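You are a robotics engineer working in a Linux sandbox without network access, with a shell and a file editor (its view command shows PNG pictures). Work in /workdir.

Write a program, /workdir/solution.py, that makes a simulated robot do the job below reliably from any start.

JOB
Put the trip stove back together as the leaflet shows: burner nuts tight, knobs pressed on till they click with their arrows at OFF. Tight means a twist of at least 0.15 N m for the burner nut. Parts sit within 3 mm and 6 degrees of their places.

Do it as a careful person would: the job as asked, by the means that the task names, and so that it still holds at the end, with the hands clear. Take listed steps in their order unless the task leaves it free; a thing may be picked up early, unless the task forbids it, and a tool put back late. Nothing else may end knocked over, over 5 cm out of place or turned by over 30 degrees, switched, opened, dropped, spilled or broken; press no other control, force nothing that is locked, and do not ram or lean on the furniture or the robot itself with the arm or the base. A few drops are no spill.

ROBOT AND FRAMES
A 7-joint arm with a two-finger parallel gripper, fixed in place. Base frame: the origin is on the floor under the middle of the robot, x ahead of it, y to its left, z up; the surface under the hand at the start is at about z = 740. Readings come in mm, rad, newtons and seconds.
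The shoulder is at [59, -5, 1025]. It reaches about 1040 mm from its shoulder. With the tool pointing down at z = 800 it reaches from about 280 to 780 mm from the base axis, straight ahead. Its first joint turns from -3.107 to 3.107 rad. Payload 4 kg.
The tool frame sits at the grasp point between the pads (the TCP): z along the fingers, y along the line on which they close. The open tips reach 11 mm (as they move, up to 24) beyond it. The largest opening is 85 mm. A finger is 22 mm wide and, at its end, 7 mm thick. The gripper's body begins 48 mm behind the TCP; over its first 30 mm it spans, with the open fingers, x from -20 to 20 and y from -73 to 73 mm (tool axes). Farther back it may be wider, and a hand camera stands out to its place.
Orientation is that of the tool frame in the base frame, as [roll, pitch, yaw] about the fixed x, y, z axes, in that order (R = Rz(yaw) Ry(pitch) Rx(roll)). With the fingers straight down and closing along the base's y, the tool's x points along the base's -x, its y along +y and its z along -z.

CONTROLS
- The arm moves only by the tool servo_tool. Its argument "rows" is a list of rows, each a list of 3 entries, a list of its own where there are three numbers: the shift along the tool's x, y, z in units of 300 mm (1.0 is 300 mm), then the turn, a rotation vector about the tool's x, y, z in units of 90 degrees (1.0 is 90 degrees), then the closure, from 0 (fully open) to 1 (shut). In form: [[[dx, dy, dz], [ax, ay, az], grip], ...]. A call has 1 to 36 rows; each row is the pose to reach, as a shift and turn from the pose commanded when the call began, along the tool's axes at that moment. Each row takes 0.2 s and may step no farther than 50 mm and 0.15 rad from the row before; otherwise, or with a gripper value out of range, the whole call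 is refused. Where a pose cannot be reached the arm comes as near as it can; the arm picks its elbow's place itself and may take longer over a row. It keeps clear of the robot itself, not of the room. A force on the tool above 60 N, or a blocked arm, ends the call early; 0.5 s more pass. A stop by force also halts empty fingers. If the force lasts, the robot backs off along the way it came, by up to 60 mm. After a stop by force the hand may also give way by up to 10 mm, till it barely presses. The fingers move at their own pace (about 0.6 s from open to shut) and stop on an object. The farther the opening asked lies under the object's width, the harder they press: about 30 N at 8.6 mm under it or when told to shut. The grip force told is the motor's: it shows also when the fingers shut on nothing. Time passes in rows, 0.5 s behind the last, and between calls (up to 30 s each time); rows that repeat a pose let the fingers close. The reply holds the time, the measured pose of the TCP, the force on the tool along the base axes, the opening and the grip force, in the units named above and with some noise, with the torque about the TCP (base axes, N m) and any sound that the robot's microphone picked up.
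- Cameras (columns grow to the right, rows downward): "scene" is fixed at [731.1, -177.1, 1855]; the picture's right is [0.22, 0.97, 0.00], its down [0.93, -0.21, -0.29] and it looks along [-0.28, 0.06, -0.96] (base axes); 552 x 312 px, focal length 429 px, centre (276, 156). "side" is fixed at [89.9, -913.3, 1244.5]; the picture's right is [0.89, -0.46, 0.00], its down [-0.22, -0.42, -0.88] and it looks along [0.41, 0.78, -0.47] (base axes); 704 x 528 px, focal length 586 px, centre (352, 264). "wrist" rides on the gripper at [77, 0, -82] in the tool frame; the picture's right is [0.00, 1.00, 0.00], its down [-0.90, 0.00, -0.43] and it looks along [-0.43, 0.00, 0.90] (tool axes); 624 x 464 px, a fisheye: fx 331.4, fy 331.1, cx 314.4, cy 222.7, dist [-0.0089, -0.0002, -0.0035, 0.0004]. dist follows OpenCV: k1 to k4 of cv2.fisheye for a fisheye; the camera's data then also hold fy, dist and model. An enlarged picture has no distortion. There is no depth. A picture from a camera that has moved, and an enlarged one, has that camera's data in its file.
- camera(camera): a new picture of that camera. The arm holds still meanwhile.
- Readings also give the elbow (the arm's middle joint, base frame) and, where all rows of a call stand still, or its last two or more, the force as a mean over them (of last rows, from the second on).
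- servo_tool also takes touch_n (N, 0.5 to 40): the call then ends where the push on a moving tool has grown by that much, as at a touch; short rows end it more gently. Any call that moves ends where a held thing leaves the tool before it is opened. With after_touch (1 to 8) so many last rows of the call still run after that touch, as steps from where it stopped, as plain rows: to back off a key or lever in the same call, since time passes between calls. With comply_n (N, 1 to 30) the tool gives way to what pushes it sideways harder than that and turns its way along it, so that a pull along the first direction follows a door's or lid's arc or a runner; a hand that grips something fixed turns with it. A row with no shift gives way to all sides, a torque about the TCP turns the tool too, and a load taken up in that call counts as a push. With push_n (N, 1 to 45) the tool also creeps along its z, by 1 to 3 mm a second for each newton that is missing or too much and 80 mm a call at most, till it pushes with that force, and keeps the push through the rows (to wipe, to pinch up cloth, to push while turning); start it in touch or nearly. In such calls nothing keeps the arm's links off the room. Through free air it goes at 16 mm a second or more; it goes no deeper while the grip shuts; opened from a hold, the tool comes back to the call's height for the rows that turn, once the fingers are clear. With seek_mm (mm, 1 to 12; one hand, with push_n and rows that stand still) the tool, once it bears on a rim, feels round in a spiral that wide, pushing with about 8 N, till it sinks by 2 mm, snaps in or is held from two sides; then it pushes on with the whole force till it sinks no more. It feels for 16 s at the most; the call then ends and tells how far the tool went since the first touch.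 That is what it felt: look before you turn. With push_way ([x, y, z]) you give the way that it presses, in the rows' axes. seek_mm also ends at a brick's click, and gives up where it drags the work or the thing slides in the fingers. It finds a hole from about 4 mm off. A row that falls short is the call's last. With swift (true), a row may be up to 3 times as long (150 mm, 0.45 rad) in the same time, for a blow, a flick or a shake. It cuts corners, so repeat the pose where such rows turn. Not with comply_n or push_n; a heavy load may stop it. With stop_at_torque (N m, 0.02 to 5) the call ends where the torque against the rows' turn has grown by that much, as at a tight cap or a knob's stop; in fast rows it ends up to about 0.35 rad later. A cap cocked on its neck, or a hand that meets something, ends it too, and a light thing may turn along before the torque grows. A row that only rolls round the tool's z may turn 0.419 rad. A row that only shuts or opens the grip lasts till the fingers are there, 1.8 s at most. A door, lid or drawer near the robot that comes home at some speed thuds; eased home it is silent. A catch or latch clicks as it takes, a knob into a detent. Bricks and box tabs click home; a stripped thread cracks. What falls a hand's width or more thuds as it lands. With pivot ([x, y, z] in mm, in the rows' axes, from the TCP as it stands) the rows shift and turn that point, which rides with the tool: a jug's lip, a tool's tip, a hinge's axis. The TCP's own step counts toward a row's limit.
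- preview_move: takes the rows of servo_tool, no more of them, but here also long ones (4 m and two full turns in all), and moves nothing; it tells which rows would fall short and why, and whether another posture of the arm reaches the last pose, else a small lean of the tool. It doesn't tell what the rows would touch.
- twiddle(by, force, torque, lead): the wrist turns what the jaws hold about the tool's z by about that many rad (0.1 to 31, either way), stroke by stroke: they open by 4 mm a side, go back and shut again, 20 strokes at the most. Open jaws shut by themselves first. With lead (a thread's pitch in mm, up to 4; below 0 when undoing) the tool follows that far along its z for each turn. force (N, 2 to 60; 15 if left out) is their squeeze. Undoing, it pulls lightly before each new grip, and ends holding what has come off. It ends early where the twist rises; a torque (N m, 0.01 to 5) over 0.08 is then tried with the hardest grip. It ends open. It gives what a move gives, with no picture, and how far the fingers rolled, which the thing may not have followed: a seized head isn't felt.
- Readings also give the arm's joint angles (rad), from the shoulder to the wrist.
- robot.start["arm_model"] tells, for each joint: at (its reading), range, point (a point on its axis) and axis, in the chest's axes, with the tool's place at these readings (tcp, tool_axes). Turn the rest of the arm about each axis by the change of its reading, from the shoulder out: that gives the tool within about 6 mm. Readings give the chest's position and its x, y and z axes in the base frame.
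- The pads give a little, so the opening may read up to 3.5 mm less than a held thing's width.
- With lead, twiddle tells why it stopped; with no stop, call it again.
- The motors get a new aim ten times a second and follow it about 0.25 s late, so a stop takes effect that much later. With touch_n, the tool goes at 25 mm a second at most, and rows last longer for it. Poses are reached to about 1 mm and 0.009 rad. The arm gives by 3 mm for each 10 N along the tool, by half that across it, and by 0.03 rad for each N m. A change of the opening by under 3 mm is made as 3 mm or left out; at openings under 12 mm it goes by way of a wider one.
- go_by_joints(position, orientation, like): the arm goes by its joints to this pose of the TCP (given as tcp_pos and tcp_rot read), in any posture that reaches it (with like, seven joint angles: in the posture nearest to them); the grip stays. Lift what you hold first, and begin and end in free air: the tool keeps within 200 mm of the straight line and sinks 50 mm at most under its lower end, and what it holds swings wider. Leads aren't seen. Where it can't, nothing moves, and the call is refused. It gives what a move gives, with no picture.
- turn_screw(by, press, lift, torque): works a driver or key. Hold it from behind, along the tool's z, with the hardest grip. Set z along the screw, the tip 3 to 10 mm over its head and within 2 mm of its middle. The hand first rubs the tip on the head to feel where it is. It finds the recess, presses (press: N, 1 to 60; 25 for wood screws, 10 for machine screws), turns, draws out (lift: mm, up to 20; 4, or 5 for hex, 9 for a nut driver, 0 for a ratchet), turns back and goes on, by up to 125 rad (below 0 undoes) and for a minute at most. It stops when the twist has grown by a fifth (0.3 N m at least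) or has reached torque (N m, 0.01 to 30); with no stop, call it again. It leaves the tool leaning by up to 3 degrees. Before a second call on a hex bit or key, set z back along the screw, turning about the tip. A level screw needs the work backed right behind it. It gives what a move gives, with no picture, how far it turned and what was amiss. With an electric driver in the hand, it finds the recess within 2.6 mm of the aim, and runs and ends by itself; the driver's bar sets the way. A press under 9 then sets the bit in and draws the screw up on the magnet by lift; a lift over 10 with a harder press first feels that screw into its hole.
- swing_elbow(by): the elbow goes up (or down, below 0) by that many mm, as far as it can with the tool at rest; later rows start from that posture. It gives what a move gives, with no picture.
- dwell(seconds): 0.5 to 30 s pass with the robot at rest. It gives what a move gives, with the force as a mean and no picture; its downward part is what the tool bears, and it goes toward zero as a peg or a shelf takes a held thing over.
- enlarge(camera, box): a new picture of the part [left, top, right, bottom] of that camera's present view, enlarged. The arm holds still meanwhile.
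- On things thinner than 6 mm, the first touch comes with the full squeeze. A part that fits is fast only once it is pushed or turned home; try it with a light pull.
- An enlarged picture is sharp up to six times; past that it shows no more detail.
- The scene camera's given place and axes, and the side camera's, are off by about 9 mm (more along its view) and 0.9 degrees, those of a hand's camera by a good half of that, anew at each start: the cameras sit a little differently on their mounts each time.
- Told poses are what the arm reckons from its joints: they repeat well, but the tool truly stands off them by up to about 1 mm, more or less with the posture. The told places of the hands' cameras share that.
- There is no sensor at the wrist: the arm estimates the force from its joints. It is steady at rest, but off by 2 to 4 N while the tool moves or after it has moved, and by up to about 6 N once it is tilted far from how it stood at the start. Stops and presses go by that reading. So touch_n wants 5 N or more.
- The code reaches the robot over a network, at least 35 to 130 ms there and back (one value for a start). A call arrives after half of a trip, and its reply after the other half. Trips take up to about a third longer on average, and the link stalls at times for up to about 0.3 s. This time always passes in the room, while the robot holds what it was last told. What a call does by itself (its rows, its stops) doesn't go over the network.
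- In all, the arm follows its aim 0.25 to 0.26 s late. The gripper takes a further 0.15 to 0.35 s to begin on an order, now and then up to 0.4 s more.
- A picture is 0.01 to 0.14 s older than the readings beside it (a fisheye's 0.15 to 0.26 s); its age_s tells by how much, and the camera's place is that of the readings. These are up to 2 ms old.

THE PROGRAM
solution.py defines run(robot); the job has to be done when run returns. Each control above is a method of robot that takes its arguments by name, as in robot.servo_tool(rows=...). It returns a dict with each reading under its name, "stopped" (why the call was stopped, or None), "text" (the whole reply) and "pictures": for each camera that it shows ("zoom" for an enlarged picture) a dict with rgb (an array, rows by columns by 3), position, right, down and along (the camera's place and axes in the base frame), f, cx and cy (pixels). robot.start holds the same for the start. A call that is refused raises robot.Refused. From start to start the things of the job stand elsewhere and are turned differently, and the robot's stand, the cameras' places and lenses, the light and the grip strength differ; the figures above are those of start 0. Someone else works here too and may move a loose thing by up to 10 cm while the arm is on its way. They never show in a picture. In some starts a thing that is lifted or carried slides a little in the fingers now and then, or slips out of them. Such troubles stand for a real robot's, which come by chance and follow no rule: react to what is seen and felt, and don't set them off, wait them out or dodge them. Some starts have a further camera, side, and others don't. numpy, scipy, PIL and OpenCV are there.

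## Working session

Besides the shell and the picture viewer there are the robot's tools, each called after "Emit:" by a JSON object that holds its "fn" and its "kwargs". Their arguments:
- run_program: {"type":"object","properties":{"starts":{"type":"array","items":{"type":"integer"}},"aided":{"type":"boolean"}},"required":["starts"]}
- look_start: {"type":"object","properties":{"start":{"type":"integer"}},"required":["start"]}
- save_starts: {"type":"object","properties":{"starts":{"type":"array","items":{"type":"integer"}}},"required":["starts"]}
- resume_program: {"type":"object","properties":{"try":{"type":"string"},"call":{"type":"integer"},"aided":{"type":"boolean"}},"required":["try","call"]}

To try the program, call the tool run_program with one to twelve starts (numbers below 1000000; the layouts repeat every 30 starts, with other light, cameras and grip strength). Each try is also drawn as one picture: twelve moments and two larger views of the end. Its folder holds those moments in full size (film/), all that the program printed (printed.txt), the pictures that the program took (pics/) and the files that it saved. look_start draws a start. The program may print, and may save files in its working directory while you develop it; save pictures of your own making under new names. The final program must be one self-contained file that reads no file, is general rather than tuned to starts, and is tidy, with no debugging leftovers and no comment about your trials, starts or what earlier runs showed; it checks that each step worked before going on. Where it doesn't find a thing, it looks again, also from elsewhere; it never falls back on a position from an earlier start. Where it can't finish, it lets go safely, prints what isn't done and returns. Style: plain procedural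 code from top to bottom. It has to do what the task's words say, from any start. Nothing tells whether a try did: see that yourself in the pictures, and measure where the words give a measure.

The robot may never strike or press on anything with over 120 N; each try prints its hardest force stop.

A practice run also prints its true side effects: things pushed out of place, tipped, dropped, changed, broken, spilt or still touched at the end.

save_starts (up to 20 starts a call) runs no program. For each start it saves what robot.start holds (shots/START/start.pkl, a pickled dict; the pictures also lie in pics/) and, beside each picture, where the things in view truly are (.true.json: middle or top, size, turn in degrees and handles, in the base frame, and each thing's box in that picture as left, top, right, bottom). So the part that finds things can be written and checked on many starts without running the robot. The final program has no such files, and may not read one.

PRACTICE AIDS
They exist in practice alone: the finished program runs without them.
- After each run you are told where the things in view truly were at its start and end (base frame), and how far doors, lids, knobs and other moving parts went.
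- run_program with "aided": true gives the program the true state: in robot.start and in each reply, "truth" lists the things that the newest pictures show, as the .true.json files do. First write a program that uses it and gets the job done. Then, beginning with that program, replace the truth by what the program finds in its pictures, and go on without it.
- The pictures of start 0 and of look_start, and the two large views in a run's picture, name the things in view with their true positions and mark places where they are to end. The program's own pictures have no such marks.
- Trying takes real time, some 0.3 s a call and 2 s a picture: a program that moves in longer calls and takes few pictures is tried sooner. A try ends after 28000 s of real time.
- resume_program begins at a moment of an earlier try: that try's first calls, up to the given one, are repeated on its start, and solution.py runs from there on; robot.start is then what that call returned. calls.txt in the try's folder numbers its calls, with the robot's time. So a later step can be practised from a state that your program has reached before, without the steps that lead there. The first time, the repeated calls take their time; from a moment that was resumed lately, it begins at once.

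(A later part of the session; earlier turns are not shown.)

Emit:
{"fn": "run_program", "kwargs": {"starts": [1024,1025,1026,1027,1028,1029,1030,1031,1032,1033,1034,1035]}}

```text
start 1024: the program ran to its end; ended at 1212 s after 620 calls; force stops 0; side effects: none; picture: runs/032_start1024/film.png
truly, at the start (base frame, mm): trip stove middle [483.0, -152.0, 792.0], turned -92.0 degrees; drip pan middle [261.0, 204.0, 748.0], turned -2.0 degrees; brass flame ring middle [629.0, 249.0, 744.0], turned -131.0 degrees; copper simmer ring middle [239.0, 388.0, 744.0], turned -77.0 degrees; copper simmer ring middle [597.0, 158.0, 744.0], turned -17.0 degrees; black burner plate middle [289.0, -114.0, 744.0], turned -161.0 degrees; brass flame ring middle [332.0, 349.0, 744.0], turned 4.0 degrees; black burner plate middle [248.0, -339.0, 744.0], turned 62.0 degrees; drip pan middle [403.0, 169.0, 748.0], turned -111.0 degrees; iron grate bar middle [310.0, -432.0, 779.0], turned -90.0 degrees; iron grate bar middle [310.0, -474.0, 779.0], turned -90.0 degrees; green windscreen middle [471.0, -500.0, 802.0], turned -90.0 degrees; green windscreen middle [425.0, -500.0, 802.0], turned -90.0 degrees; iron grate bar middle [310.0, -516.0, 779.0], turned -90.0 degrees; iron grate bar middle [310.0, -558.0, 779.0], turned -90.0 degrees; green windscreen middle [551.0, -500.0, 802.0], turned -90.0 degrees
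truly, at the end (base frame, mm): trip stove middle [483.0, -152.0, 792.0], turned -92.0 degrees; drip pan middle [494.0, -240.0, 803.0], turned 22.0 degrees; brass flame ring middle [500.0, -50.0, 815.0], turned -132.0 degrees; copper simmer ring middle [494.0, -240.0, 823.0], turned -78.0 degrees; copper simmer ring middle [500.0, -50.0, 823.0], turned -18.0 degrees; black burner plate middle [494.0, -240.0, 831.0], turned -163.0 degrees; brass flame ring middle [494.0, -240.0, 815.0], turned 4.0 degrees; black burner plate middle [500.0, -50.0, 831.0], turned 60.0 degrees; drip pan middle [501.0, -50.0, 803.0], turned -104.0 degrees; iron grate bar middle [499.0, -95.0, 826.0], turned -92.0 degrees; iron grate bar middle [496.0, -195.0, 826.0], turned -92.0 degrees; green windscreen middle [600.0, -49.0, 849.0], turned -92.0 degrees; green windscreen middle [499.0, 56.0, 849.0], turned -2.0 degrees; iron grate bar middle [493.0, -285.0, 826.0], turned -92.0 degrees; iron grate bar middle [502.0, -5.0, 826.0], turned -92.0 degrees; green windscreen middle [487.0, -345.0, 849.0], turned -2.0 degrees
A drip pan has left the hand.
A knob has left the hand.
The stove is put together.

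start 1025: the program ran to its end; ended at 1189 s after 624 calls; force stops 0; side effects: none; picture: runs/032_start1025/film.png
truly, at the start (base frame, mm): trip stove middle [464.0, -154.0, 792.0], turned -91.0 degrees; drip pan middle [265.0, 156.0, 748.0], turned -95.0 degrees; brass flame ring middle [277.0, 377.0, 744.0], turned 121.0 degrees; copper simmer ring middle [497.0, 253.0, 744.0], turned -166.0 degrees; copper simmer ring middle [602.0, 257.0, 744.0], turned 61.0 degrees; black burner plate middle [278.0, -326.0, 744.0], turned 85.0 degrees; brass flame ring middle [421.0, 288.0, 744.0], turned 78.0 degrees; black burner plate middle [243.0, -156.0, 744.0], turned 96.0 degrees; drip pan middle [392.0, 162.0, 748.0], turned 92.0 degrees; iron grate bar middle [310.0, -432.0, 779.0], turned -90.0 degrees; iron grate bar middle [310.0, -474.0, 779.0], turned -90.0 degrees; green windscreen middle [471.0, -500.0, 802.0], turned -90.0 degrees; green windscreen middle [425.0, -500.0, 802.0], turned -90.0 degrees; iron grate bar middle [310.0, -516.0, 779.0], turned -90.0 degrees; iron grate bar middle [310.0, -558.0, 779.0], turned -90.0 degrees; green windscreen middle [551.0, -500.0, 802.0], turned -90.0 degrees
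truly, at the end (base frame, mm): trip stove middle [464.0, -154.0, 792.0], turned -91.0 degrees; drip pan middle [478.0, -241.0, 803.0], turned -95.0 degrees; brass flame ring middle [477.0, -241.0, 815.0], turned 120.0 degrees; copper simmer ring middle [477.0, -241.0, 823.0], turned -135.0 degrees; copper simmer ring middle [479.0, -51.0, 823.0], turned 59.0 degrees; black burner plate middle [479.0, -51.0, 831.0], turned 72.0 degrees; brass flame ring middle [479.0, -51.0, 815.0], turned 74.0 degrees; black burner plate middle [477.0, -242.0, 831.0], turned 93.0 degrees; drip pan middle [480.0, -52.0, 803.0], turned 96.0 degrees; iron grate bar middle [479.0, -96.0, 826.0], turned -90.0 degrees; iron grate bar middle [479.0, -196.0, 826.0], turned -91.0 degrees; green windscreen middle [578.0, -50.0, 849.0], turned -91.0 degrees; green windscreen middle [476.0, 54.0, 849.0], turned 0.0 degrees; iron grate bar middle [477.0, -287.0, 826.0], turned -90.0 degrees; iron grate bar middle [481.0, -7.0, 826.0], turned -90.0 degrees; green windscreen middle [472.0, -346.0, 849.0], turned 0.0 degrees
The stove is put together.

start 1026: the program ran to its end; ended at 1260 s after 650 calls; force stops 0; side effects: none; picture: runs/032_start1026/film.png
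truly, at the start (base frame, mm): trip stove middle [527.0, -65.0, 792.0], turned -91.0 degrees; drip pan middle [330.0, 260.0, 748.0], turned -103.0 degrees; brass flame ring middle [627.0, 424.0, 744.0], turned -106.0 degrees; copper simmer ring middle [476.0, 365.0, 744.0], turned 101.0 degrees; copper simmer ring middle [633.0, 223.0, 744.0], turned -172.0 degrees; black burner plate middle [341.0, -48.0, 744.0], turned -81.0 degrees; brass flame ring middle [348.0, 376.0, 744.0], turned 106.0 degrees; black burner plate middle [317.0, -215.0, 744.0], turned 72.0 degrees; drip pan middle [473.0, 249.0, 748.0], turned -90.0 degrees; iron grate bar middle [360.0, -332.0, 779.0], turned -90.0 degrees; iron grate bar middle [360.0, -374.0, 779.0], turned -90.0 degrees; green windscreen middle [521.0, -400.0, 802.0], turned -90.0 degrees; green windscreen middle [475.0, -400.0, 802.0], turned -90.0 degrees; iron grate bar middle [360.0, -416.0, 779.0], turned -90.0 degrees; iron grate bar middle [360.0, -458.0, 779.0], turned -90.0 degrees; green windscreen middle [601.0, -400.0, 802.0], turned -90.0 degrees
truly, at the end (base frame, mm): trip stove middle [527.0, -65.0, 792.0], turned -91.0 degrees; drip pan middle [540.0, -152.0, 803.0], turned -71.0 degrees; brass flame ring middle [543.0, 37.0, 815.0], turned -107.0 degrees; copper simmer ring middle [539.0, -152.0, 823.0], turned 100.0 degrees; black burner plate middle [540.0, -152.0, 831.0], turned -83.0 degrees; brass flame ring middle [539.0, -153.0, 815.0], turned 104.0 degrees; black burner plate middle [543.0, 38.0, 831.0], turned 69.0 degrees; drip pan middle [544.0, 38.0, 803.0], turned -84.0 degrees; iron grate bar middle [543.0, -8.0, 826.0], turned -91.0 degrees; iron grate bar middle [541.0, -108.0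, 826.0], turned -91.0 degrees; green windscreen middle [640.0, 38.0, 849.0], turned -91.0 degrees; green windscreen middle [542.0, 144.0, 849.0], turned -1.0 degrees; iron grate bar middle [539.0, -198.0, 826.0], turned -91.0 degrees; iron grate bar middle [544.0, 83.0, 826.0], turned -91.0 degrees; green windscreen middle [533.0, -257.0, 849.0], turned -1.0 degrees; green windscreen middle [638.0, -157.0, 849.0], turned -91.0 degrees
A drip pan has left the hand.
A knob has left the hand.
The stove is put together.

start 1027: the program ran to its end; ended at 1206 s after 638 calls; force stops 0; side effects: none; picture: runs/032_start1027/film.png
truly, at the start (base frame, mm): trip stove middle [492.0, -18.0, 792.0], turned -89.0 degrees; drip pan middle [356.0, 280.0, 748.0], turned -83.0 degrees; brass flame ring middle [384.0, 543.0, 744.0], turned 87.0 degrees; copper simmer ring middle [325.0, 439.0, 744.0], turned -138.0 degrees; copper simmer ring middle [503.0, 451.0, 744.0], turned 74.0 degrees; black burner plate middle [297.0, -12.0, 744.0], turned -32.0 degrees; brass flame ring middle [628.0, 472.0, 744.0], turned -58.0 degrees; black burner plate middle [309.0, -167.0, 744.0], turned 74.0 degrees; drip pan middle [485.0, 337.0, 748.0], turned -1.0 degrees; iron grate bar middle [360.0, -282.0, 779.0], turned -90.0 degrees; iron grate bar middle [360.0, -324.0, 779.0], turned -90.0 degrees; green windscreen middle [521.0, -350.0, 802.0], turned -90.0 degrees; green windscreen middle [475.0, -350.0, 802.0], turned -90.0 degrees; iron grate bar middle [360.0, -366.0, 779.0], turned -90.0 degrees; iron grate bar middle [360.0, -408.0, 779.0], turned -90.0 degrees; green windscreen middle [601.0, -350.0, 802.0], turned -90.0 degrees
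truly, at the end (base frame, mm): trip stove middle [492.0, -18.0, 792.0], turned -89.0 degrees; drip pan middle [509.0, -105.0, 803.0], turned -83.0 degrees; brass flame ring middle [508.0, -105.0, 815.0], turned 86.0 degrees; copper simmer ring middle [508.0, -105.0, 823.0], turned -139.0 degrees; copper simmer ring middle [506.0, 85.0, 823.0], turned 72.0 degrees; black burner plate middle [508.0, -105.0, 831.0], turned -34.0 degrees; brass flame ring middle [506.0, 85.0, 815.0], turned -94.0 degrees; black burner plate middle [506.0, 85.0, 831.0], turned 72.0 degrees; drip pan middle [506.0, 85.0, 803.0], turned -1.0 degrees; iron grate bar middle [506.0, 40.0, 826.0], turned -89.0 degrees; iron grate bar middle [507.0, -60.0, 826.0], turned -89.0 degrees; green windscreen middle [602.0, 90.0, 849.0], turned -89.0 degrees; green windscreen middle [501.0, 191.0, 849.0], turned -179.0 degrees; iron grate bar middle [509.0, -150.0, 826.0], turned -89.0 degrees; iron grate bar middle [505.0, 130.0, 826.0], turned -89.0 degrees; green windscreen middle [505.0, -210.0, 849.0], turned -179.0 degrees
All parts are on, but a windscreen may lean.

start 1028: the program ran to its end; ended at 1156 s after 584 calls; force stops 0; side effects: none; picture: runs/032_start1028/film.png
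truly, at the start (base frame, mm): trip stove middle [505.0, -106.0, 792.0], turned -94.0 degrees; drip pan middle [306.0, 198.0, 748.0], turned -90.0 degrees; brass flame ring middle [305.0, 341.0, 744.0], turned -117.0 degrees; copper simmer ring middle [626.0, 372.0, 744.0], turned -76.0 degrees; copper simmer ring middle [505.0, 463.0, 744.0], turned -98.0 degrees; black burner plate middle [294.0, -35.0, 744.0], turned -91.0 degrees; brass flame ring middle [478.0, 347.0, 744.0], turned -41.0 degrees; black burner plate middle [277.0, -257.0, 744.0], turned -173.0 degrees; drip pan middle [435.0, 215.0, 748.0], turned -88.0 degrees; iron grate bar middle [360.0, -382.0, 779.0], turned -90.0 degrees; iron grate bar middle [360.0, -424.0, 779.0], turned -90.0 degrees; green windscreen middle [521.0, -450.0, 802.0], turned -90.0 degrees; green windscreen middle [475.0, -450.0, 802.0], turned -90.0 degrees; iron grate bar middle [360.0, -466.0, 779.0], turned -90.0 degrees; iron grate bar middle [360.0, -508.0, 779.0], turned -90.0 degrees; green windscreen middle [601.0, -450.0, 802.0], turned -90.0 degrees
truly, at the end (base frame, mm): trip stove middle [505.0, -106.0, 792.0], turned -94.0 degrees; drip pan middle [513.0, -193.0, 803.0], turned -91.0 degrees; brass flame ring middle [513.0, -193.0, 815.0], turned -118.0 degrees; copper simmer ring middle [526.0, -4.0, 823.0], turned -79.0 degrees; copper simmer ring middle [513.0, -194.0, 823.0], turned -100.0 degrees; black burner plate middle [514.0, -194.0, 831.0], turned -93.0 degrees; brass flame ring middle [526.0, -4.0, 815.0], turned -42.0 degrees; black burner plate middle [526.0, -4.0, 831.0], turned -176.0 degrees; drip pan middle [526.0, -4.0, 803.0], turned -88.0 degrees; iron grate bar middle [524.0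, -49.0, 826.0], turned -94.0 degrees; iron grate bar middle [517.0, -149.0, 826.0], turned -94.0 degrees; green windscreen middle [624.0, -6.0, 849.0], turned -94.0 degrees; green windscreen middle [529.0, 102.0, 849.0], turned -4.0 degrees; iron grate bar middle [511.0, -238.0, 826.0], turned -94.0 degrees; iron grate bar middle [529.0, 41.0, 826.0], turned -94.0 degrees; green windscreen middle [502.0, -298.0, 849.0], turned -4.0 degrees
The stove is put together.

start 1029: the program ran to its end; ended at 1115 s after 507 calls; force stops 0; side effects: none; picture: runs/032_start1029/film.png
truly, at the start (base frame, mm): trip stove middle [482.0, -91.0, 792.0], turned -93.0 degrees; drip pan middle [271.0, 248.0, 748.0], turned -86.0 degrees; brass flame ring middle [390.0, 324.0, 744.0], turned -14.0 degrees; copper simmer ring middle [490.0, 429.0, 744.0], turned -27.0 degrees; copper simmer ring middle [513.0, 358.0, 744.0], turned -23.0 degrees; black burner plate middle [263.0, -287.0, 744.0], turned 40.0 degrees; brass flame ring middle [392.0, 408.0, 744.0], turned -23.0 degrees; black burner plate middle [250.0, -116.0, 744.0], turned -15.0 degrees; drip pan middle [413.0, 218.0, 748.0], turned -90.0 degrees; iron grate bar middle [310.0, -382.0, 779.0], turned -90.0 degrees; iron grate bar middle [310.0, -424.0, 779.0], turned -90.0 degrees; green windscreen middle [471.0, -450.0, 802.0], turned -90.0 degrees; green windscreen middle [425.0, -450.0, 802.0], turned -90.0 degrees; iron grate bar middle [310.0, -466.0, 779.0], turned -90.0 degrees; iron grate bar middle [310.0, -508.0, 779.0], turned -90.0 degrees; green windscreen middle [551.0, -450.0, 802.0], turned -90.0 degrees
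truly, at the end (base frame, mm): trip stove middle [482.0, -91.0, 792.0], turned -93.0 degrees; drip pan middle [493.0, -179.0, 803.0], turned -86.0 degrees; brass flame ring middle [493.0, -179.0, 815.0], turned -16.0 degrees; copper simmer ring middle [501.0, 11.0, 823.0], turned -29.0 degrees; copper simmer ring middle [493.0, -179.0, 823.0], turned -14.0 degrees; black burner plate middle [501.0, 11.0, 831.0], turned 37.0 degrees; brass flame ring middle [501.0, 11.0, 815.0], turned -23.0 degrees; black burner plate middle [493.0, -179.0, 831.0], turned -17.0 degrees; drip pan middle [502.0, 11.0, 803.0], turned -90.0 degrees; iron grate bar middle [499.0, -34.0, 826.0], turned -92.0 degrees; iron grate bar middle [495.0, -134.0, 826.0], turned -92.0 degrees; green windscreen middle [599.0, 10.0, 849.0], turned -92.0 degrees; green windscreen middle [501.0, 116.0, 849.0], turned -3.0 degrees; iron grate bar middle [490.0, -224.0, 826.0], turned -92.0 degrees; iron grate bar middle [503.0, 56.0, 826.0], turned -93.0 degrees; green windscreen middle [483.0, -285.0, 849.0], turned -3.0 degrees
The stove is put together.

start 1030: the program ran to its end; ended at 1130 s after 524 calls; force stops 0; side effects: none; picture: runs/032_start1030/film.png
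truly, at the start (base frame, mm): trip stove middle [354.0, 446.0, 792.0], turned -44.0 degrees; drip pan middle [1.0, 508.0, 748.0], turned -43.0 degrees; brass flame ring middle [-135.0, 658.0, 744.0], turned 97.0 degrees; copper simmer ring middle [32.0, 689.0, 744.0], turned -138.0 degrees; copper simmer ring middle [238.0, 740.0, 744.0], turned 27.0 degrees; black burner plate middle [219.0, 282.0, 744.0], turned -155.0 degrees; brass flame ring middle [-27.0, 643.0, 744.0], turned -45.0 degrees; black burner plate middle [287.0, 209.0, 744.0], turned -5.0 degrees; drip pan middle [99.0, 624.0, 748.0], turned -42.0 degrees; iron grate bar middle [454.0, 126.0, 779.0], turned -45.0 degrees; iron grate bar middle [484.0, 96.0, 779.0], turned -45.0 degrees; green windscreen middle [616.0, 192.0, 802.0], turned -45.0 degrees; green windscreen middle [583.0, 159.0, 802.0], turned -45.0 degrees; iron grate bar middle [513.0, 66.0, 779.0], turned -45.0 degrees; iron grate bar middle [543.0, 37.0, 779.0], turned -45.0 degrees; green windscreen middle [672.0, 248.0, 802.0], turned -45.0 degrees
truly, at the end (base frame, mm): trip stove middle [354.0, 446.0, 792.0], turned -44.0 degrees; drip pan middle [428.0, 396.0, 803.0], turned -44.0 degrees; brass flame ring middle [290.0, 527.0, 815.0], turned 96.0 degrees; copper simmer ring middle [427.0, 396.0, 823.0], turned -139.0 degrees; black burner plate middle [290.0, 527.0, 831.0], turned -158.0 degrees; brass flame ring middle [427.0, 396.0, 815.0], turned -45.0 degrees; black burner plate middle [427.0, 396.0, 831.0], turned -7.0 degrees; drip pan middle [290.0, 528.0, 803.0], turned -42.0 degrees; iron grate bar middle [323.0, 497.0, 826.0], turned -43.0 degrees; iron grate bar middle [395.0, 428.0, 826.0], turned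 -44.0 degrees; green windscreen middle [356.0, 600.0, 849.0], turned -43.0 degrees; green windscreen middle [211.0, 596.0, 849.0], turned -133.0 degrees; iron grate bar middle [460.0, 365.0, 826.0], turned -43.0 degrees; iron grate bar middle [257.0, 558.0, 826.0], turned -44.0 degrees; green windscreen middle [500.0, 320.0, 849.0], turned -134.0 degrees; green windscreen middle [498.0, 466.0, 849.0], turned -44.0 degrees
A brass ring has left the hand.
The stove is put together.

start 1031: the program ran to its end; ended at 1115 s after 506 calls; force stops 0; side effects: none; picture: runs/032_start1031/film.png
truly, at the start (base frame, mm): trip stove middle [492.0, -147.0, 792.0], turned -87.0 degrees; drip pan middle [321.0, 185.0, 748.0], turned -72.0 degrees; brass flame ring middle [395.0, 349.0, 744.0], turned -120.0 degrees; copper simmer ring middle [605.0, 359.0, 744.0], turned -123.0 degrees; copper simmer ring middle [300.0, 378.0, 744.0], turned -48.0 degrees; black burner plate middle [306.0, -133.0, 744.0], turned -92.0 degrees; brass flame ring middle [477.0, 253.0, 744.0], turned 7.0 degrees; black burner plate middle [281.0, -355.0, 744.0], turned 171.0 degrees; drip pan middle [466.0, 155.0, 748.0], turned -90.0 degrees; iron grate bar middle [360.0, -432.0, 779.0], turned -90.0 degrees; iron grate bar middle [360.0, -474.0, 779.0], turned -90.0 degrees; green windscreen middle [521.0, -500.0, 802.0], turned -90.0 degrees; green windscreen middle [475.0, -500.0, 802.0], turned -90.0 degrees; iron grate bar middle [360.0, -516.0, 779.0], turned -90.0 degrees; iron grate bar middle [360.0, -558.0, 779.0], turned -90.0 degrees; green windscreen middle [601.0, -500.0, 802.0], turned -90.0 degrees
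truly, at the end (base frame, mm): trip stove middle [492.0, -147.0, 792.0], turned -87.0 degrees; drip pan middle [511.0, -233.0, 803.0], turned -72.0 degrees; brass flame ring middle [511.0, -233.0, 815.0], turned -121.0 degrees; copper simmer ring middle [502.0, -44.0, 823.0], turned -124.0 degrees; copper simmer ring middle [511.0, -233.0, 823.0], turned -49.0 degrees; black burner plate middle [510.0, -234.0, 831.0], turned -94.0 degrees; brass flame ring middle [502.0, -44.0, 815.0], turned 6.0 degrees; black burner plate middle [502.0, -43.0, 831.0], turned 111.0 degrees; drip pan middle [503.0, -44.0, 803.0], turned -90.0 degrees; iron grate bar middle [505.0, -89.0, 826.0], turned -87.0 degrees; iron grate bar middle [509.0, -188.0, 826.0], turned -87.0 degrees; green windscreen middle [600.0, -37.0, 849.0], turned -87.0 degrees; green windscreen middle [492.0, 62.0, 849.0], turned -177.0 degrees; iron grate bar middle [513.0, -279.0, 826.0], turned -87.0 degrees; iron grate bar middle [500.0, 1.0, 826.0], turned -87.0 degrees; green windscreen middle [511.0, -339.0, 849.0], turned -177.0 degrees
The stove is put together.

start 1032: the program ran to its end; ended at 1118 s after 510 calls; force stops 0; side effects: none; picture: runs/032_start1032/film.png
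truly, at the start (base frame, mm): trip stove middle [517.0, 286.0, 792.0], turned -40.0 degrees; drip pan middle [154.0, 361.0, 748.0], turned -45.0 degrees; brass flame ring middle [111.0, 623.0, 744.0], turned 57.0 degrees; copper simmer ring middle [-5.0, 508.0, 744.0], turned 92.0 degrees; copper simmer ring middle [431.0, 675.0, 744.0], turned -69.0 degrees; black burner plate middle [445.0, 64.0, 744.0], turned 36.0 degrees; brass flame ring middle [87.0, 468.0, 744.0], turned 44.0 degrees; black burner plate middle [500.0, -18.0, 744.0], turned -7.0 degrees; drip pan middle [240.0, 476.0, 748.0], turned 20.0 degrees; iron grate bar middle [595.0, -15.0, 779.0], turned -45.0 degrees; iron grate bar middle [625.0, -45.0, 779.0], turned -45.0 degrees; green windscreen middle [757.0, 51.0, 802.0], turned -45.0 degrees; green windscreen middle [725.0, 18.0, 802.0], turned -45.0 degrees; iron grate bar middle [655.0, -75.0, 779.0], turned -45.0 degrees; iron grate bar middle [685.0, -104.0, 779.0], turned -45.0 degrees; green windscreen middle [814.0, 107.0, 802.0], turned -45.0 degrees
truly, at the end (base frame, mm): trip stove middle [517.0, 286.0, 792.0], turned -40.0 degrees; drip pan middle [593.0, 242.0, 803.0], turned -45.0 degrees; brass flame ring middle [448.0, 364.0, 815.0], turned 56.0 degrees; copper simmer ring middle [593.0, 241.0, 823.0], turned 91.0 degrees; copper simmer ring middle [448.0, 364.0, 823.0], turned -71.0 degrees; black burner plate middle [592.0, 241.0, 831.0], turned 33.0 degrees; brass flame ring middle [593.0, 242.0, 815.0], turned 43.0 degrees; black burner plate middle [447.0, 364.0, 831.0], turned -89.0 degrees; drip pan middle [448.0, 364.0, 803.0], turned 20.0 degrees; iron grate bar middle [482.0, 335.0, 826.0], turned -40.0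 degrees; iron grate bar middle [559.0, 270.0, 826.0], turned -40.0 degrees; green windscreen middle [509.0, 441.0, 849.0], turned -40.0 degrees; green windscreen middle [365.0, 428.0, 849.0], turned -130.0 degrees; iron grate bar middle [628.0, 213.0, 826.0], turned -40.0 degrees; iron grate bar middle [414.0, 393.0, 826.0], turned -40.0 degrees; green windscreen middle [670.0, 170.0, 849.0], turned 50.0 degrees
The stove is put together.

start 1033: the program ran to its end; ended at 1144 s after 575 calls; force stops 0; side effects: none; picture: runs/032_start1033/film.png
truly, at the start (base frame, mm): trip stove middle [436.0, 32.0, 792.0], turned -92.0 degrees; drip pan middle [248.0, 363.0, 748.0], turned 45.0 degrees; brass flame ring middle [241.0, 489.0, 744.0], turned -161.0 degrees; copper simmer ring middle [468.0, 504.0, 744.0], turned -174.0 degrees; copper simmer ring middle [601.0, 473.0, 744.0], turned -67.0 degrees; black burner plate middle [239.0, 44.0, 744.0], turned -106.0 degrees; brass flame ring middle [339.0, 597.0, 744.0], turned -134.0 degrees; black burner plate middle [245.0, -85.0, 744.0], turned -36.0 degrees; drip pan middle [434.0, 401.0, 748.0], turned 178.0 degrees; iron grate bar middle [310.0, -232.0, 779.0], turned -90.0 degrees; iron grate bar middle [310.0, -274.0, 779.0], turned -90.0 degrees; green windscreen middle [471.0, -300.0, 802.0], turned -90.0 degrees; green windscreen middle [425.0, -300.0, 802.0], turned -90.0 degrees; iron grate bar middle [310.0, -316.0, 779.0], turned -90.0 degrees; iron grate bar middle [310.0, -358.0, 779.0], turned -90.0 degrees; green windscreen middle [551.0, -300.0, 802.0], turned -90.0 degrees
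truly, at the end (base frame, mm): trip stove middle [436.0, 32.0, 792.0], turned -92.0 degrees; drip pan middle [448.0, -56.0, 803.0], turned 43.0 degrees; brass flame ring middle [447.0, -55.0, 815.0], turned -162.0 degrees; copper simmer ring middle [447.0, -55.0, 823.0], turned -176.0 degrees; copper simmer ring middle [454.0, 134.0, 823.0], turned -69.0 degrees; black burner plate middle [447.0, -56.0, 831.0], turned -107.0 degrees; brass flame ring middle [454.0, 134.0, 815.0], turned -137.0 degrees; black burner plate middle [455.0, 135.0, 831.0], turned -26.0 degrees; drip pan middle [455.0, 134.0, 803.0], turned 178.0 degrees; iron grate bar middle [453.0, 89.0, 826.0], turned -92.0 degrees; iron grate bar middle [449.0, -11.0, 826.0], turned -92.0 degrees; green windscreen middle [553.0, 133.0, 849.0], turned -92.0 degrees; green windscreen middle [454.0, 240.0, 849.0], turned -2.0 degrees; iron grate bar middle [446.0, -101.0, 826.0], turned -92.0 degrees; iron grate bar middle [457.0, 179.0, 826.0], turned -92.0 degrees; green windscreen middle [439.0, -160.0, 849.0], turned -2.0 degrees
A burner plate has left the hand.
The stove is put together.

start 1034: the program ran to its end; ended at 819 s after 313 calls; force stops 0; side effects: none; picture: runs/032_start1034/film.png
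truly, at the start (base frame, mm): trip stove middle [546.0, -162.0, 792.0], turned -90.0 degrees; drip pan middle [353.0, 144.0, 748.0], turned 145.0 degrees; brass flame ring middle [545.0, 278.0, 744.0], turned 166.0 degrees; copper simmer ring middle [308.0, 323.0, 744.0], turned 154.0 degrees; copper simmer ring middle [322.0, 399.0, 744.0], turned 19.0 degrees; black burner plate middle [333.0, -119.0, 744.0], turned -118.0 degrees; brass flame ring middle [461.0, 341.0, 744.0], turned 5.0 degrees; black burner plate middle [311.0, -258.0, 744.0], turned 113.0 degrees; drip pan middle [710.0, 207.0, 748.0], turned -10.0 degrees; iron grate bar middle [360.0, -432.0, 779.0], turned -90.0 degrees; iron grate bar middle [360.0, -474.0, 779.0], turned -90.0 degrees; green windscreen middle [521.0, -500.0, 802.0], turned -90.0 degrees; green windscreen middle [475.0, -500.0, 802.0], turned -90.0 degrees; iron grate bar middle [360.0, -516.0, 779.0], turned -90.0 degrees; iron grate bar middle [360.0, -558.0, 779.0], turned -90.0 degrees; green windscreen middle [601.0, -500.0, 802.0], turned -90.0 degrees
truly, at the end (base frame, mm): trip stove middle [546.0, -162.0, 792.0], turned -90.0 degrees; drip pan middle [561.0, -249.0, 803.0], turned 144.0 degrees; brass flame ring middle [561.0, -59.0, 815.0], turned 165.0 degrees; copper simmer ring middle [559.0, -249.0, 823.0], turned 153.0 degrees; copper simmer ring middle [561.0, -59.0, 823.0], turned 18.0 degrees; black burner plate middle [560.0, -248.0, 831.0], turned -120.0 degrees; brass flame ring middle [561.0, -249.0, 815.0], turned 5.0 degrees; black burner plate middle [561.0, -59.0, 831.0], turned 111.0 degrees; drip pan middle [561.0, -59.0, 803.0], turned -10.0 degrees; iron grate bar middle [360.0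, -432.0, 779.0], turned -90.0 degrees; iron grate bar middle [360.0, -474.0, 779.0], turned -90.0 degrees; green windscreen middle [521.0, -500.0, 802.0], turned -90.0 degrees; green windscreen middle [475.0, -500.0, 802.0], turned -90.0 degrees; iron grate bar middle [360.0, -516.0, 779.0], turned -90.0 degrees; iron grate bar middle [360.0, -558.0, 779.0], turned -90.0 degrees; green windscreen middle [601.0, -500.0, 802.0], turned -90.0 degrees
Stopped: no loose knob was found.
Not mounted: knob, grate bar, grate bar, grate bar, grate bar, windscreen, windscreen, windscreen, windscreen

start 1035: the program ran to its end; ended at 1150 s after 544 calls; force stops 0; side effects: none; picture: runs/032_start1035/film.png
truly, at the start (base frame, mm): trip stove middle [465.0, 310.0, 792.0], turned -41.0 degrees; drip pan middle [125.0, 420.0, 748.0], turned -35.0 degrees; brass flame ring middle [12.0, 520.0, 744.0], turned -16.0 degrees; copper simmer ring middle [122.0, 564.0, 744.0], turned -68.0 degrees; copper simmer ring middle [51.0, 612.0, 744.0], turned -20.0 degrees; black burner plate middle [423.0, 73.0, 744.0], turned 88.0 degrees; brass flame ring middle [317.0, 758.0, 744.0], turned 28.0 degrees; black burner plate middle [312.0, 156.0, 744.0], turned 82.0 degrees; drip pan middle [232.0, 516.0, 748.0], turned -46.0 degrees; iron grate bar middle [560.0, 20.0, 779.0], turned -45.0 degrees; iron grate bar middle [590.0, -10.0, 779.0], turned -45.0 degrees; green windscreen middle [722.0, 86.0, 802.0], turned -45.0 degrees; green windscreen middle [689.0, 53.0, 802.0], turned -45.0 degrees; iron grate bar middle [619.0, -39.0, 779.0], turned -45.0 degrees; iron grate bar middle [649.0, -69.0, 779.0], turned -45.0 degrees; green windscreen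 middle [778.0, 142.0, 802.0], turned -45.0 degrees
truly, at the end (base frame, mm): trip stove middle [465.0, 310.0, 792.0], turned -41.0 degrees; drip pan middle [541.0, 265.0, 803.0], turned -34.0 degrees; brass flame ring middle [541.0, 264.0, 815.0], turned -17.0 degrees; copper simmer ring middle [540.0, 264.0, 823.0], turned -64.0 degrees; copper simmer ring middle [398.0, 389.0, 823.0], turned -23.0 degrees; black burner plate middle [397.0, 389.0, 831.0], turned 84.0 degrees; brass flame ring middle [398.0, 390.0, 815.0], turned -17.0 degrees; black burner plate middle [540.0, 264.0, 831.0], turned 80.0 degrees; drip pan middle [398.0, 389.0, 803.0], turned -47.0 degrees; iron grate bar middle [431.0, 360.0, 826.0], turned -41.0 degrees; iron grate bar middle [507.0, 294.0, 826.0], turned -41.0 degrees; green windscreen middle [460.0, 465.0, 849.0], turned -41.0 degrees; green windscreen middle [316.0, 454.0, 849.0], turned -131.0 degrees; iron grate bar middle [574.0, 234.0, 826.0], turned -41.0 degrees; iron grate bar middle [364.0, 419.0, 826.0], turned -41.0 degrees; green windscreen middle [616.0, 192.0, 849.0], turned -131.0 degrees
The stove is put together.
```

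```bash
cd /workdir; ls runs/032_start1034 runs/032_start1034/pics | head -120; tail -60 runs/032_start1034/calls.txt | cut -c1-160
```

```text
runs/032_start1034:
calls.txt
film
film.png
pics
printed.txt
solution.py

runs/032_start1034/pics:
000_scene.json
000_scene.png
000_side.json
000_side.png
000_wrist.json
000_wrist.png
005_wrist.json
005_wrist.png
007_wrist.json
007_wrist.png
010_wrist.json
010_wrist.png
012_wrist.json
012_wrist.png
015_wrist.json
015_wrist.png
017_wrist.json
017_wrist.png
020_wrist.json
020_wrist.png
023_wrist.json
023_wrist.png
026_wrist.json
026_wrist.png
029_wrist.json
029_wrist.png
031_wrist.json
031_wrist.png
034_zoom.json
034_zoom.png
040_zoom.json
040_zoom.png
046_wrist.json
046_wrist.png
047_zoom.json
047_zoom.png
058_zoom.json
058_zoom.png
061_zoom.json
061_zoom.png
065_zoom.json
065_zoom.png
070_wrist.json
070_wrist.png
071_zoom.json
071_zoom.png
083_zoom.json
083_zoom.png
086_zoom.json
086_zoom.png
089_zoom.json
089_zoom.png
094_wrist.json
094_wrist.png
095_zoom.json
095_zoom.png
106_zoom.json
106_zoom.png
109_zoom.json
109_zoom.png
113_zoom.json
113_zoom.png
118_wrist.json
118_wrist.png
119_zoom.json
119_zoom.png
126_zoom.json
126_zoom.png
129_zoom.json
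129_zoom.png
135_zoom.json
135_zoom.png
141_wrist.json
141_wrist.png
142_zoom.json
142_zoom.png
150_zoom.json
150_zoom.png
153_zoom.json
153_zoom.png
157_zoom.json
157_zoom.png
162_wrist.json
162_wrist.png
163_zoom.json
163_zoom.png
173_zoom.json
173_zoom.png
176_zoom.json
176_zoom.png
182_zoom.json
182_zoom.png
186_wrist.json
186_wrist.png
187_zoom.json
187_zoom.png
198_zoom.json
198_zoom.png
200_zoom.json
200_zoom.png
207_zoom.json
207_zoom.png
211_wrist.json
211_wrist.png
212_zoom.json
212_zoom.png
220_zoom.json
220_zoom.png
222_zoom.json
222_zoom.png
228_zoom.json
254 663.9 s servo_tool
255 717.5 s twiddle
256 732.9 s twiddle
257 733.7 s servo_tool
258 739.6 s servo_tool
259 740.7 s servo_tool
260 740.8 s enlarge
261 743.9 s servo_tool
262 744.0 s enlarge
263 748.8 s servo_tool
264 749.7 s servo_tool
265 750.5 s servo_tool
266 751.4 s servo_tool
267 751.6 s enlarge
268 753.8 s servo_tool
269 755.5 s servo_tool
270 760.5 s servo_tool
271 760.6 s camera
272 760.7 s enlarge
273 761.5 s servo_tool
274 762.3 s servo_tool
275 763.1 s servo_tool
276 763.9 s servo_tool
277 764.7 s servo_tool
278 767.8 s servo_tool
279 769.0 s servo_tool
280 770.0 s servo_tool
281 771.0 s servo_tool
282 773.9 s servo_tool
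283 774.0 s enlarge
284 774.9 s servo_tool
285 775.7 s servo_tool
286 777.3 s servo_tool
287 778.5 s servo_tool
288 779.3 s servo_tool
289 781.1 s servo_tool
290 782.9 s servo_tool
291 784.5 s servo_tool
292 785.5 s servo_tool
293 786.5 s servo_tool
294 786.5 s enlarge
295 786.7 s enlarge
296 790.0 s servo_tool
297 790.1 s camera
298 794.9 s servo_tool
299 794.9 s camera
300 798.7 s servo_tool
301 799.7 s servo_tool
302 799.8 s camera
303 802.3 s servo_tool
304 802.3 s camera
305 806.5 s servo_tool
306 806.6 s camera
307 810.9 s servo_tool
308 811.0 s camera
309 815.3 s servo_tool
310 816.3 s servo_tool
311 816.4 s camera
312 817.5 s servo_tool
313 819.1 s servo_tool
```

View /workdir/runs/032_start1034/film.png

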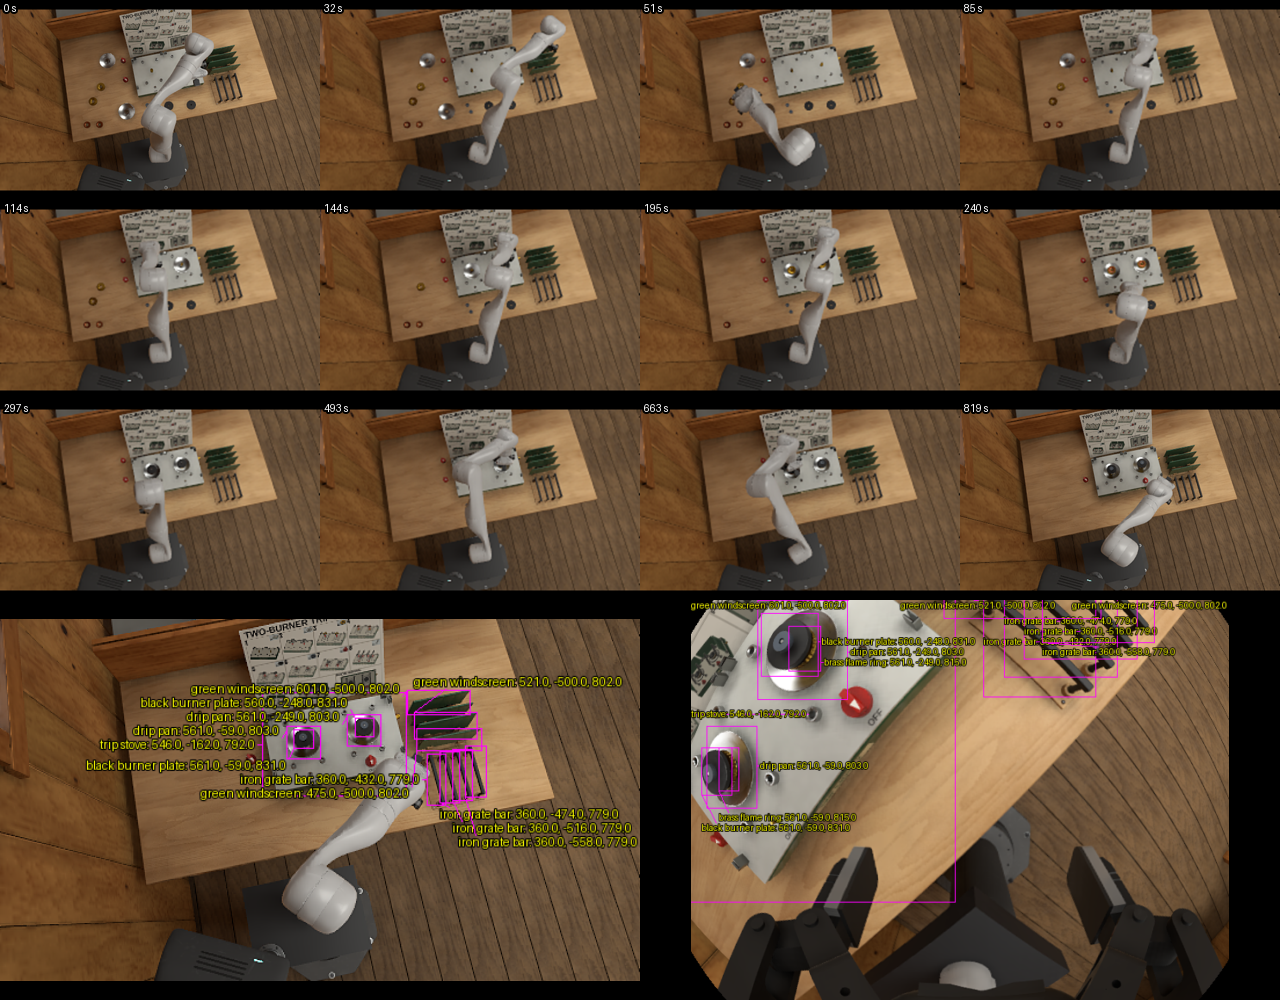

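```bash
cd /workdir && ls runs/032_start1034/pics/*.png | tail -22; cat src/05_parts.py; sed -n 1,82p src/07_take.py
```

```text
runs/032_start1034/pics/233_wrist.png
runs/032_start1034/pics/234_zoom.png
runs/032_start1034/pics/260_zoom.png
runs/032_start1034/pics/263_zoom.png
runs/032_start1034/pics/266_zoom.png
runs/032_start1034/pics/270_wrist.png
runs/032_start1034/pics/271_zoom.png
runs/032_start1034/pics/297_zoom.png
runs/032_start1034/pics/299_zoom.png
runs/032_start1034/pics/304_zoom.png
runs/032_start1034/pics/309_wrist.png
runs/032_start1034/pics/310_zoom.png
runs/032_start1034/pics/321_zoom.png
runs/032_start1034/pics/332_zoom.png
runs/032_start1034/pics/333_zoom.png
runs/032_start1034/pics/335_wrist.png
runs/032_start1034/pics/337_wrist.png
runs/032_start1034/pics/341_wrist.png
runs/032_start1034/pics/343_wrist.png
runs/032_start1034/pics/345_wrist.png
runs/032_start1034/pics/347_wrist.png
runs/032_start1034/pics/350_wrist.png


# ---------------------------------------------------------------- finding the parts

def outline_of(kind):
    spec = KINDS[kind]
    if kind in ROUND:
        return np.vstack([circle(radius, z, FOOT if z < 2 else ANY) for radius, z in spec["circles"]])
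    if kind == LYING_BAR:
        legs = [[x + 3.5 * side, -y, 5, side, 0, 0, ANY]
                for x in (-70, 70) for side in (-1, 1) for y in range(12, 52, 2)]
        feet = [[x + side, -57, 5, 0, -1, 0, ANY] for x in (-70, 70) for side in (-1, -0.5, 0, 0.5, 1)]
        return np.vstack([rectangle(78, 6, 8, 5), rectangle(78, 6, 1, 5, FOOT), legs, feet])
    (length, width), rounding = spec["half"], spec["rounding"]
    z = spec["height"] - rounding
    sides = [[x, side * width, z, 0, side, 0, ANY] for x in np.arange(4 - length, length - 3, 2.5) for side in (-1, 1)]
    ends = [[side * (length - rounding + rounding * np.cos(a)), (width - rounding) * a + rounding * np.sin(a), z,
             side * np.cos(a), np.sin(a), 0, ANY] for a in np.linspace(-0.7, 0.7, 9) for side in (-1, 1)]
    if kind == BAR:
        ends = [[side * length, y, z, side, 0, 0, ANY] for y in np.linspace(-2.5, 2.5, 9) for side in (-1, 1)]
    return np.array(sides + ends)


OUTLINES = {kind: outline_of(kind) for kind in KINDS}
RIMS = {kind: circle(*spec["circles"][0]) if kind in ROUND else OUTLINES[kind] for kind, spec in KINDS.items()}
ARROW = polygon([(-15.5, 0), (-2.3, -3.85), (-2.3, 3.85)], 24.5, 1, WHITE)
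KNOB_OUTLINE = np.vstack([OUTLINES[KNOB], ARROW])


def colours_at(view, pose, points):
    """The colours, against the stove's white, of those of a part's points that are in sight."""
    points = pose[0] + points @ pose[1].T
    return ((sample(view, project(view, points)[None])[0] + 2) / S.white)[in_sight(view, points)]


def right_colour(view, kind, pose):
    rim, inward = RIMS[kind], KINDS[kind]["half"][1] * (1 if kind in RACKED else 0.3)
    colours = colours_at(view, pose, rim[:, :3] - inward * rim[:, 3:6])
    if not len(colours):
        return False
    red, blue = np.median(colours[:, ::2] / colours[:, 1:2], axis=0)
    grey = 0.85 < red < 1.27 and blue > 0.8
    return {PAN: red < 1.5 and blue > 0.65, BRASS: blue < 0.65, COPPER: red > 1.2 and blue < 0.8,
            KNOB: red > 1.35 and blue > 0.74 or red > 3.5, SCREEN: red < 0.92}.get(kind, grey)


def arrow_pose(view, pose):
    """A knob's pose, turned so that the arrow in the model lies on the white one."""
    def contrast(axes):
        white = colours_at(view, (pose[0], axes), np.array([[-x, y, 24.5] for x in (4, 6, 8, 10) for y in (-1, 0, 1)]))
        red = colours_at(view, (pose[0], axes), np.array([[x, y, 24.5] for x in (1, 5, 9) for y in (-2, 2)]))
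        return np.mean(white[:, 1]) - np.mean(red[:, 1]) if len(white) > 6 and len(red) else -1

    axes = max((pose[1] @ about_z(turn) for turn in np.arange(0, 2 * np.pi, 0.07)), key=contrast)
    return fit([view], KNOB_OUTLINE, (pose[0], axes), (1, 1, 0, 0, 0, 0.1), (1.5, 0.8))


def find_kind(view, kind, middle, half, yaws=(0.0,), least=0.58):
    """Upright parts of a kind that stand at the level of middle, within half of it; the best first."""
    rim = RIMS[kind]
    distance = np.linalg.norm(middle + rim[0, 2] * UP - view["camera"][0])
    cell = float(np.clip(distance / 280, 0.7, 1.3))
    points, colours, seen = plan_view(view, middle + rim[0, 2] * UP, half + KINDS[kind]["half"][0] + 3, cell)
    field = edge_field(cv2.GaussianBlur(np.log(colours + 20), (0, 0), 0.8), seen, 0.02, 2)
    scores = np.array([votes(field, rim, yaw, cell, 2) for yaw in yaws])
    score = scores.max(0) * (np.linalg.norm((points - middle)[..., :2], axis=-1) <= half)
    rows, columns = np.nonzero((score >= least) & (score >= cv2.dilate(score, np.ones((9, 9)))))
    found = []
    for row, column in sorted(zip(rows, columns), key=lambda at: -score[at])[:60]:
        pose = points[row, column] - rim[0, 2] * UP, about_z(yaws[scores[:, row, column].argmax()])
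        part = dict(kind=kind, pose=pose, score=score[row, column],
                    distance=np.linalg.norm(pose[0] - view["camera"][0]))
        if not any(overlap(part, other) for other in found) and right_colour(view, kind, pose):
            slack = (2, 2, 0, 0, 0, 0) if kind in ROUND else (5, 2, 0, 0, 0, 0.03)
            part["pose"] = fit([view], OUTLINES[kind], pose, slack, (2.0, 1.0))
            found.append(part)
    return found


def footprint(kind, pose):
    """A part as a box with rounded corners: x, y, yaw, half sizes without the rounding, rounding, top."""
    length, width = KINDS[kind]["half"]
    return [*pose[0][:2], yaw_of(pose[1]), length - width, 0, width, pose[0][2] + KINDS[kind]["height"]]


def side_distance(points, boxes):
    """How far each of the points lies beside each of the boxes."""
    boxes = np.array(boxes, float)
    way = (points[..., 0, None] - boxes[:, 0] + 1j * (points[..., 1, None] - boxes[:, 1])) * np.exp(-1j * boxes[:, 2])
    x, y = abs(way.real) - boxes[:, 3], abs(way.imag) - boxes[:, 4]
    return np.hypot(x.clip(0), y.clip(0)) + np.minimum(np.maximum(x, y), 0) - boxes[:, 5]


def overlap(part, other):
    room = KINDS[part["kind"]]["half"][1] + (12 if part["kind"] == other["kind"] and part["kind"] in RACKED else -4)
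    return side_distance(part["pose"][0], [footprint(other["kind"], other["pose"])])[0] < room


def missing(kind):
    return (4 if kind in RACKED else 2) - sum(part["kind"] == kind for part in S.mounted)


def table_point(point, kind=PAN):
    """The point under this one at which a loose part's foot lies."""
    return np.array([point[0], point[1], S.stove[0][2] - STOVE_HEIGHT + KINDS[kind].get("rack", 0)])


def note_parts(view, kinds, middle, half):
    """Brings the list of loose parts up to date with what a view shows round a point of the table."""
    for kind in [kind for kind in kinds if missing(kind)]:
        yaws = np.arange(0, np.pi, 0.05) if kind in RACKED else (0.0,)
        for part in find_kind(view, kind, table_point(middle, kind), half, yaws):
            if side_distance(part["pose"][0], [stove_boxes()[0]])[0] > (60 if kind == SCREEN else 0):
                note(part)


def note(part):
    """Of two finds in the same spot, the clearer and nearer one stays."""
    rivals = [other for other in S.loose if overlap(part, other) or overlap(other, part)]
    if all(trust(other) <= trust(part) for other in rivals):
        S.loose = [other for other in S.loose if not any(other is rival for rival in rivals)] + [part]


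def trust(part):
    return part["score"] - part["distance"] / 1000 + 0.15 * (part["kind"] == PAN)


def forget(part):
    S.loose = [other for other in S.loose if other is not part]


def find_leaflet(views):
    """The middle of the leaflet's lower edge and its axes: a grey patch that no view sees through."""
    grey = None
    for view in views:
        points, colours, seen = plan_view(view, on_stove(0, 260, -STOVE_HEIGHT), 480, 4.0)
        ratio = (colours[..., 2] + 2) / (colours[..., 0] + 2) * S.white[0] / S.white[2]
        ratio = np.where(seen, np.minimum(ratio, 0.9), 9)
        grey = ratio if grey is None else np.minimum(grey, ratio)
    field = edge_field(cv2.GaussianBlur(np.minimum(grey, 0.9).astype(np.float32), (0, 0), 1.2), grey < 9, 0.02, 1)
    behind = (points - S.stove[0]) @ S.stove[1][:, 1] > 190
    best = 0.15, (on_stove(0, 140, -STOVE_HEIGHT), S.stove[1]), 330
    for yaw in yaw_of(S.stove[1]) + np.arange(-0.5, 0.5, 0.04):
        score = votes(field, rectangle(208, 95, 0, 6), yaw, 4.0, 1) * behind
        cell = np.unravel_index(score.argmax(), score.shape)
        if score[cell] > best[0]:
            best = score[cell], (points[cell] - about_z(yaw) @ [0, 95, 0], about_z(yaw)), 215
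    S.leaflet = best[1:]


def survey(kinds, again=False):
    """Looks over the table from above; again: from other places than the first time."""
    views = []
    for x, y, z, distance, half in SECOND_SURVEY if again else FIRST_SURVEY:
        racks = z > 0
        if racks and not any(kind in RACKED for kind in kinds):
            continue
        travel(viewpoint(on_stove(x, y, z), distance))
        views.append(look())
        note_parts(views[-1], [kind for kind in kinds if (kind in RACKED) == racks], on_stove(x, y), half)
    return views


# ---------------------------------------------------------------- taking a part

def top_of(kind, pose):
    return pose[0] + pose[1][:, 2] * KINDS[kind]["height"]


def look_at(kind, pose):
    return look(top_of(kind, pose), KINDS[kind]["half"][0] * 1.15 + 10)


def in_hand(kind):
    """Whether the shut jaws are on a part of a kind. If they seem not to be, they are read once more at rest."""
    def felt():
        width = S.now["grip_width"]
        return abs(width - KINDS[kind]["width"]) < 3.5 and width > 1.5 and S.now["grip_force"] > 8

    if not felt():
        say("unsure", kind, S.now["grip_width"], S.now["grip_force"])
        pause()
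    return felt()


def alike(kind):
    return RACKED if kind in RACKED else ROUND


def choose(kind):
    """The loose part of a kind to take next. Looks round the table when none is known."""
    for again in (False, True, None):
        known = sorted((part for part in S.loose if part["kind"] == kind), key=lambda part: -part["score"])
        if known:
            return min(known[:missing(kind)],
                       key=lambda part: np.linalg.norm(part["pose"][0] - S.shoulder) - 60 * part["score"])
        if again is not None:
            survey(alike(kind), again)
    raise GiveUp(f"no loose {kind} was found")


def closer_look(part, pick):
    """Looks at a part from just over it. Gives it as it lies now, or None if it is not there."""
    kind, (position, axes) = part["kind"], part["pose"]
    travel(hover(pick, part))
    view = look(top_of(kind, part["pose"]), KINDS[kind]["half"][0] + 55)
    forget(part)
    if kind in RACKED:
        found = find_kind(view, kind, position, 60, yaw_of(axes) + np.arange(-0.1, 0.11, 0.025), 0.5)
        for other in found:
            note(other)
        found = [other for other in found if abs((other["pose"][0] - position) @ axes[:, 1]) < 16]
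    else:
        note_parts(view, [other for other in alike(kind) if other != kind], position, 85)
        found = find_kind(view, kind, position, 30, least=0.45)
    if not found:
        return None
    fresh = found[0]
    if kind == KNOB:
        fresh["pose"] = arrow_pose(view, fresh["pose"])
    S.loose = [other for other in S.loose if not overlap(fresh, other) and not overlap(other, fresh)] + [fresh]
    return fresh


def look_round(point, kind):
    """Searches the table round a point from higher up."""
    travel(viewpoint(table_point(point, kind) + KINDS[kind]["height"] * UP, 290))
    note_parts(look(), alike(kind), point, 220)


def look_about(point, distance, radius=0.0):
    """Three views of a point: from either side and from the robot's. With a radius, they are enlarged."""
    shape, boxes, views = hand_shape(FULL_OPENING), obstacles(), []
    S.closure = 0.0
    for side in (-0.37, 0, 0.37):
        slants = {} if side else dict(slants=(0.3, 0.2, 0.45, 0.1, 0.6, -0.1, -0.25))
        poses = [viewpoint(point, distance + more, **slants) for more in (0, 30, 60, 100)]
        poses = [lifted(pose, side * distance, pose[1][:, 1]) for pose in poses]
        travel(min(poses, key=lambda pose: max(0, 25 - clearance([pose], shape, boxes))))
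        views.append(look(point, radius) if radius else look())
    return views
```

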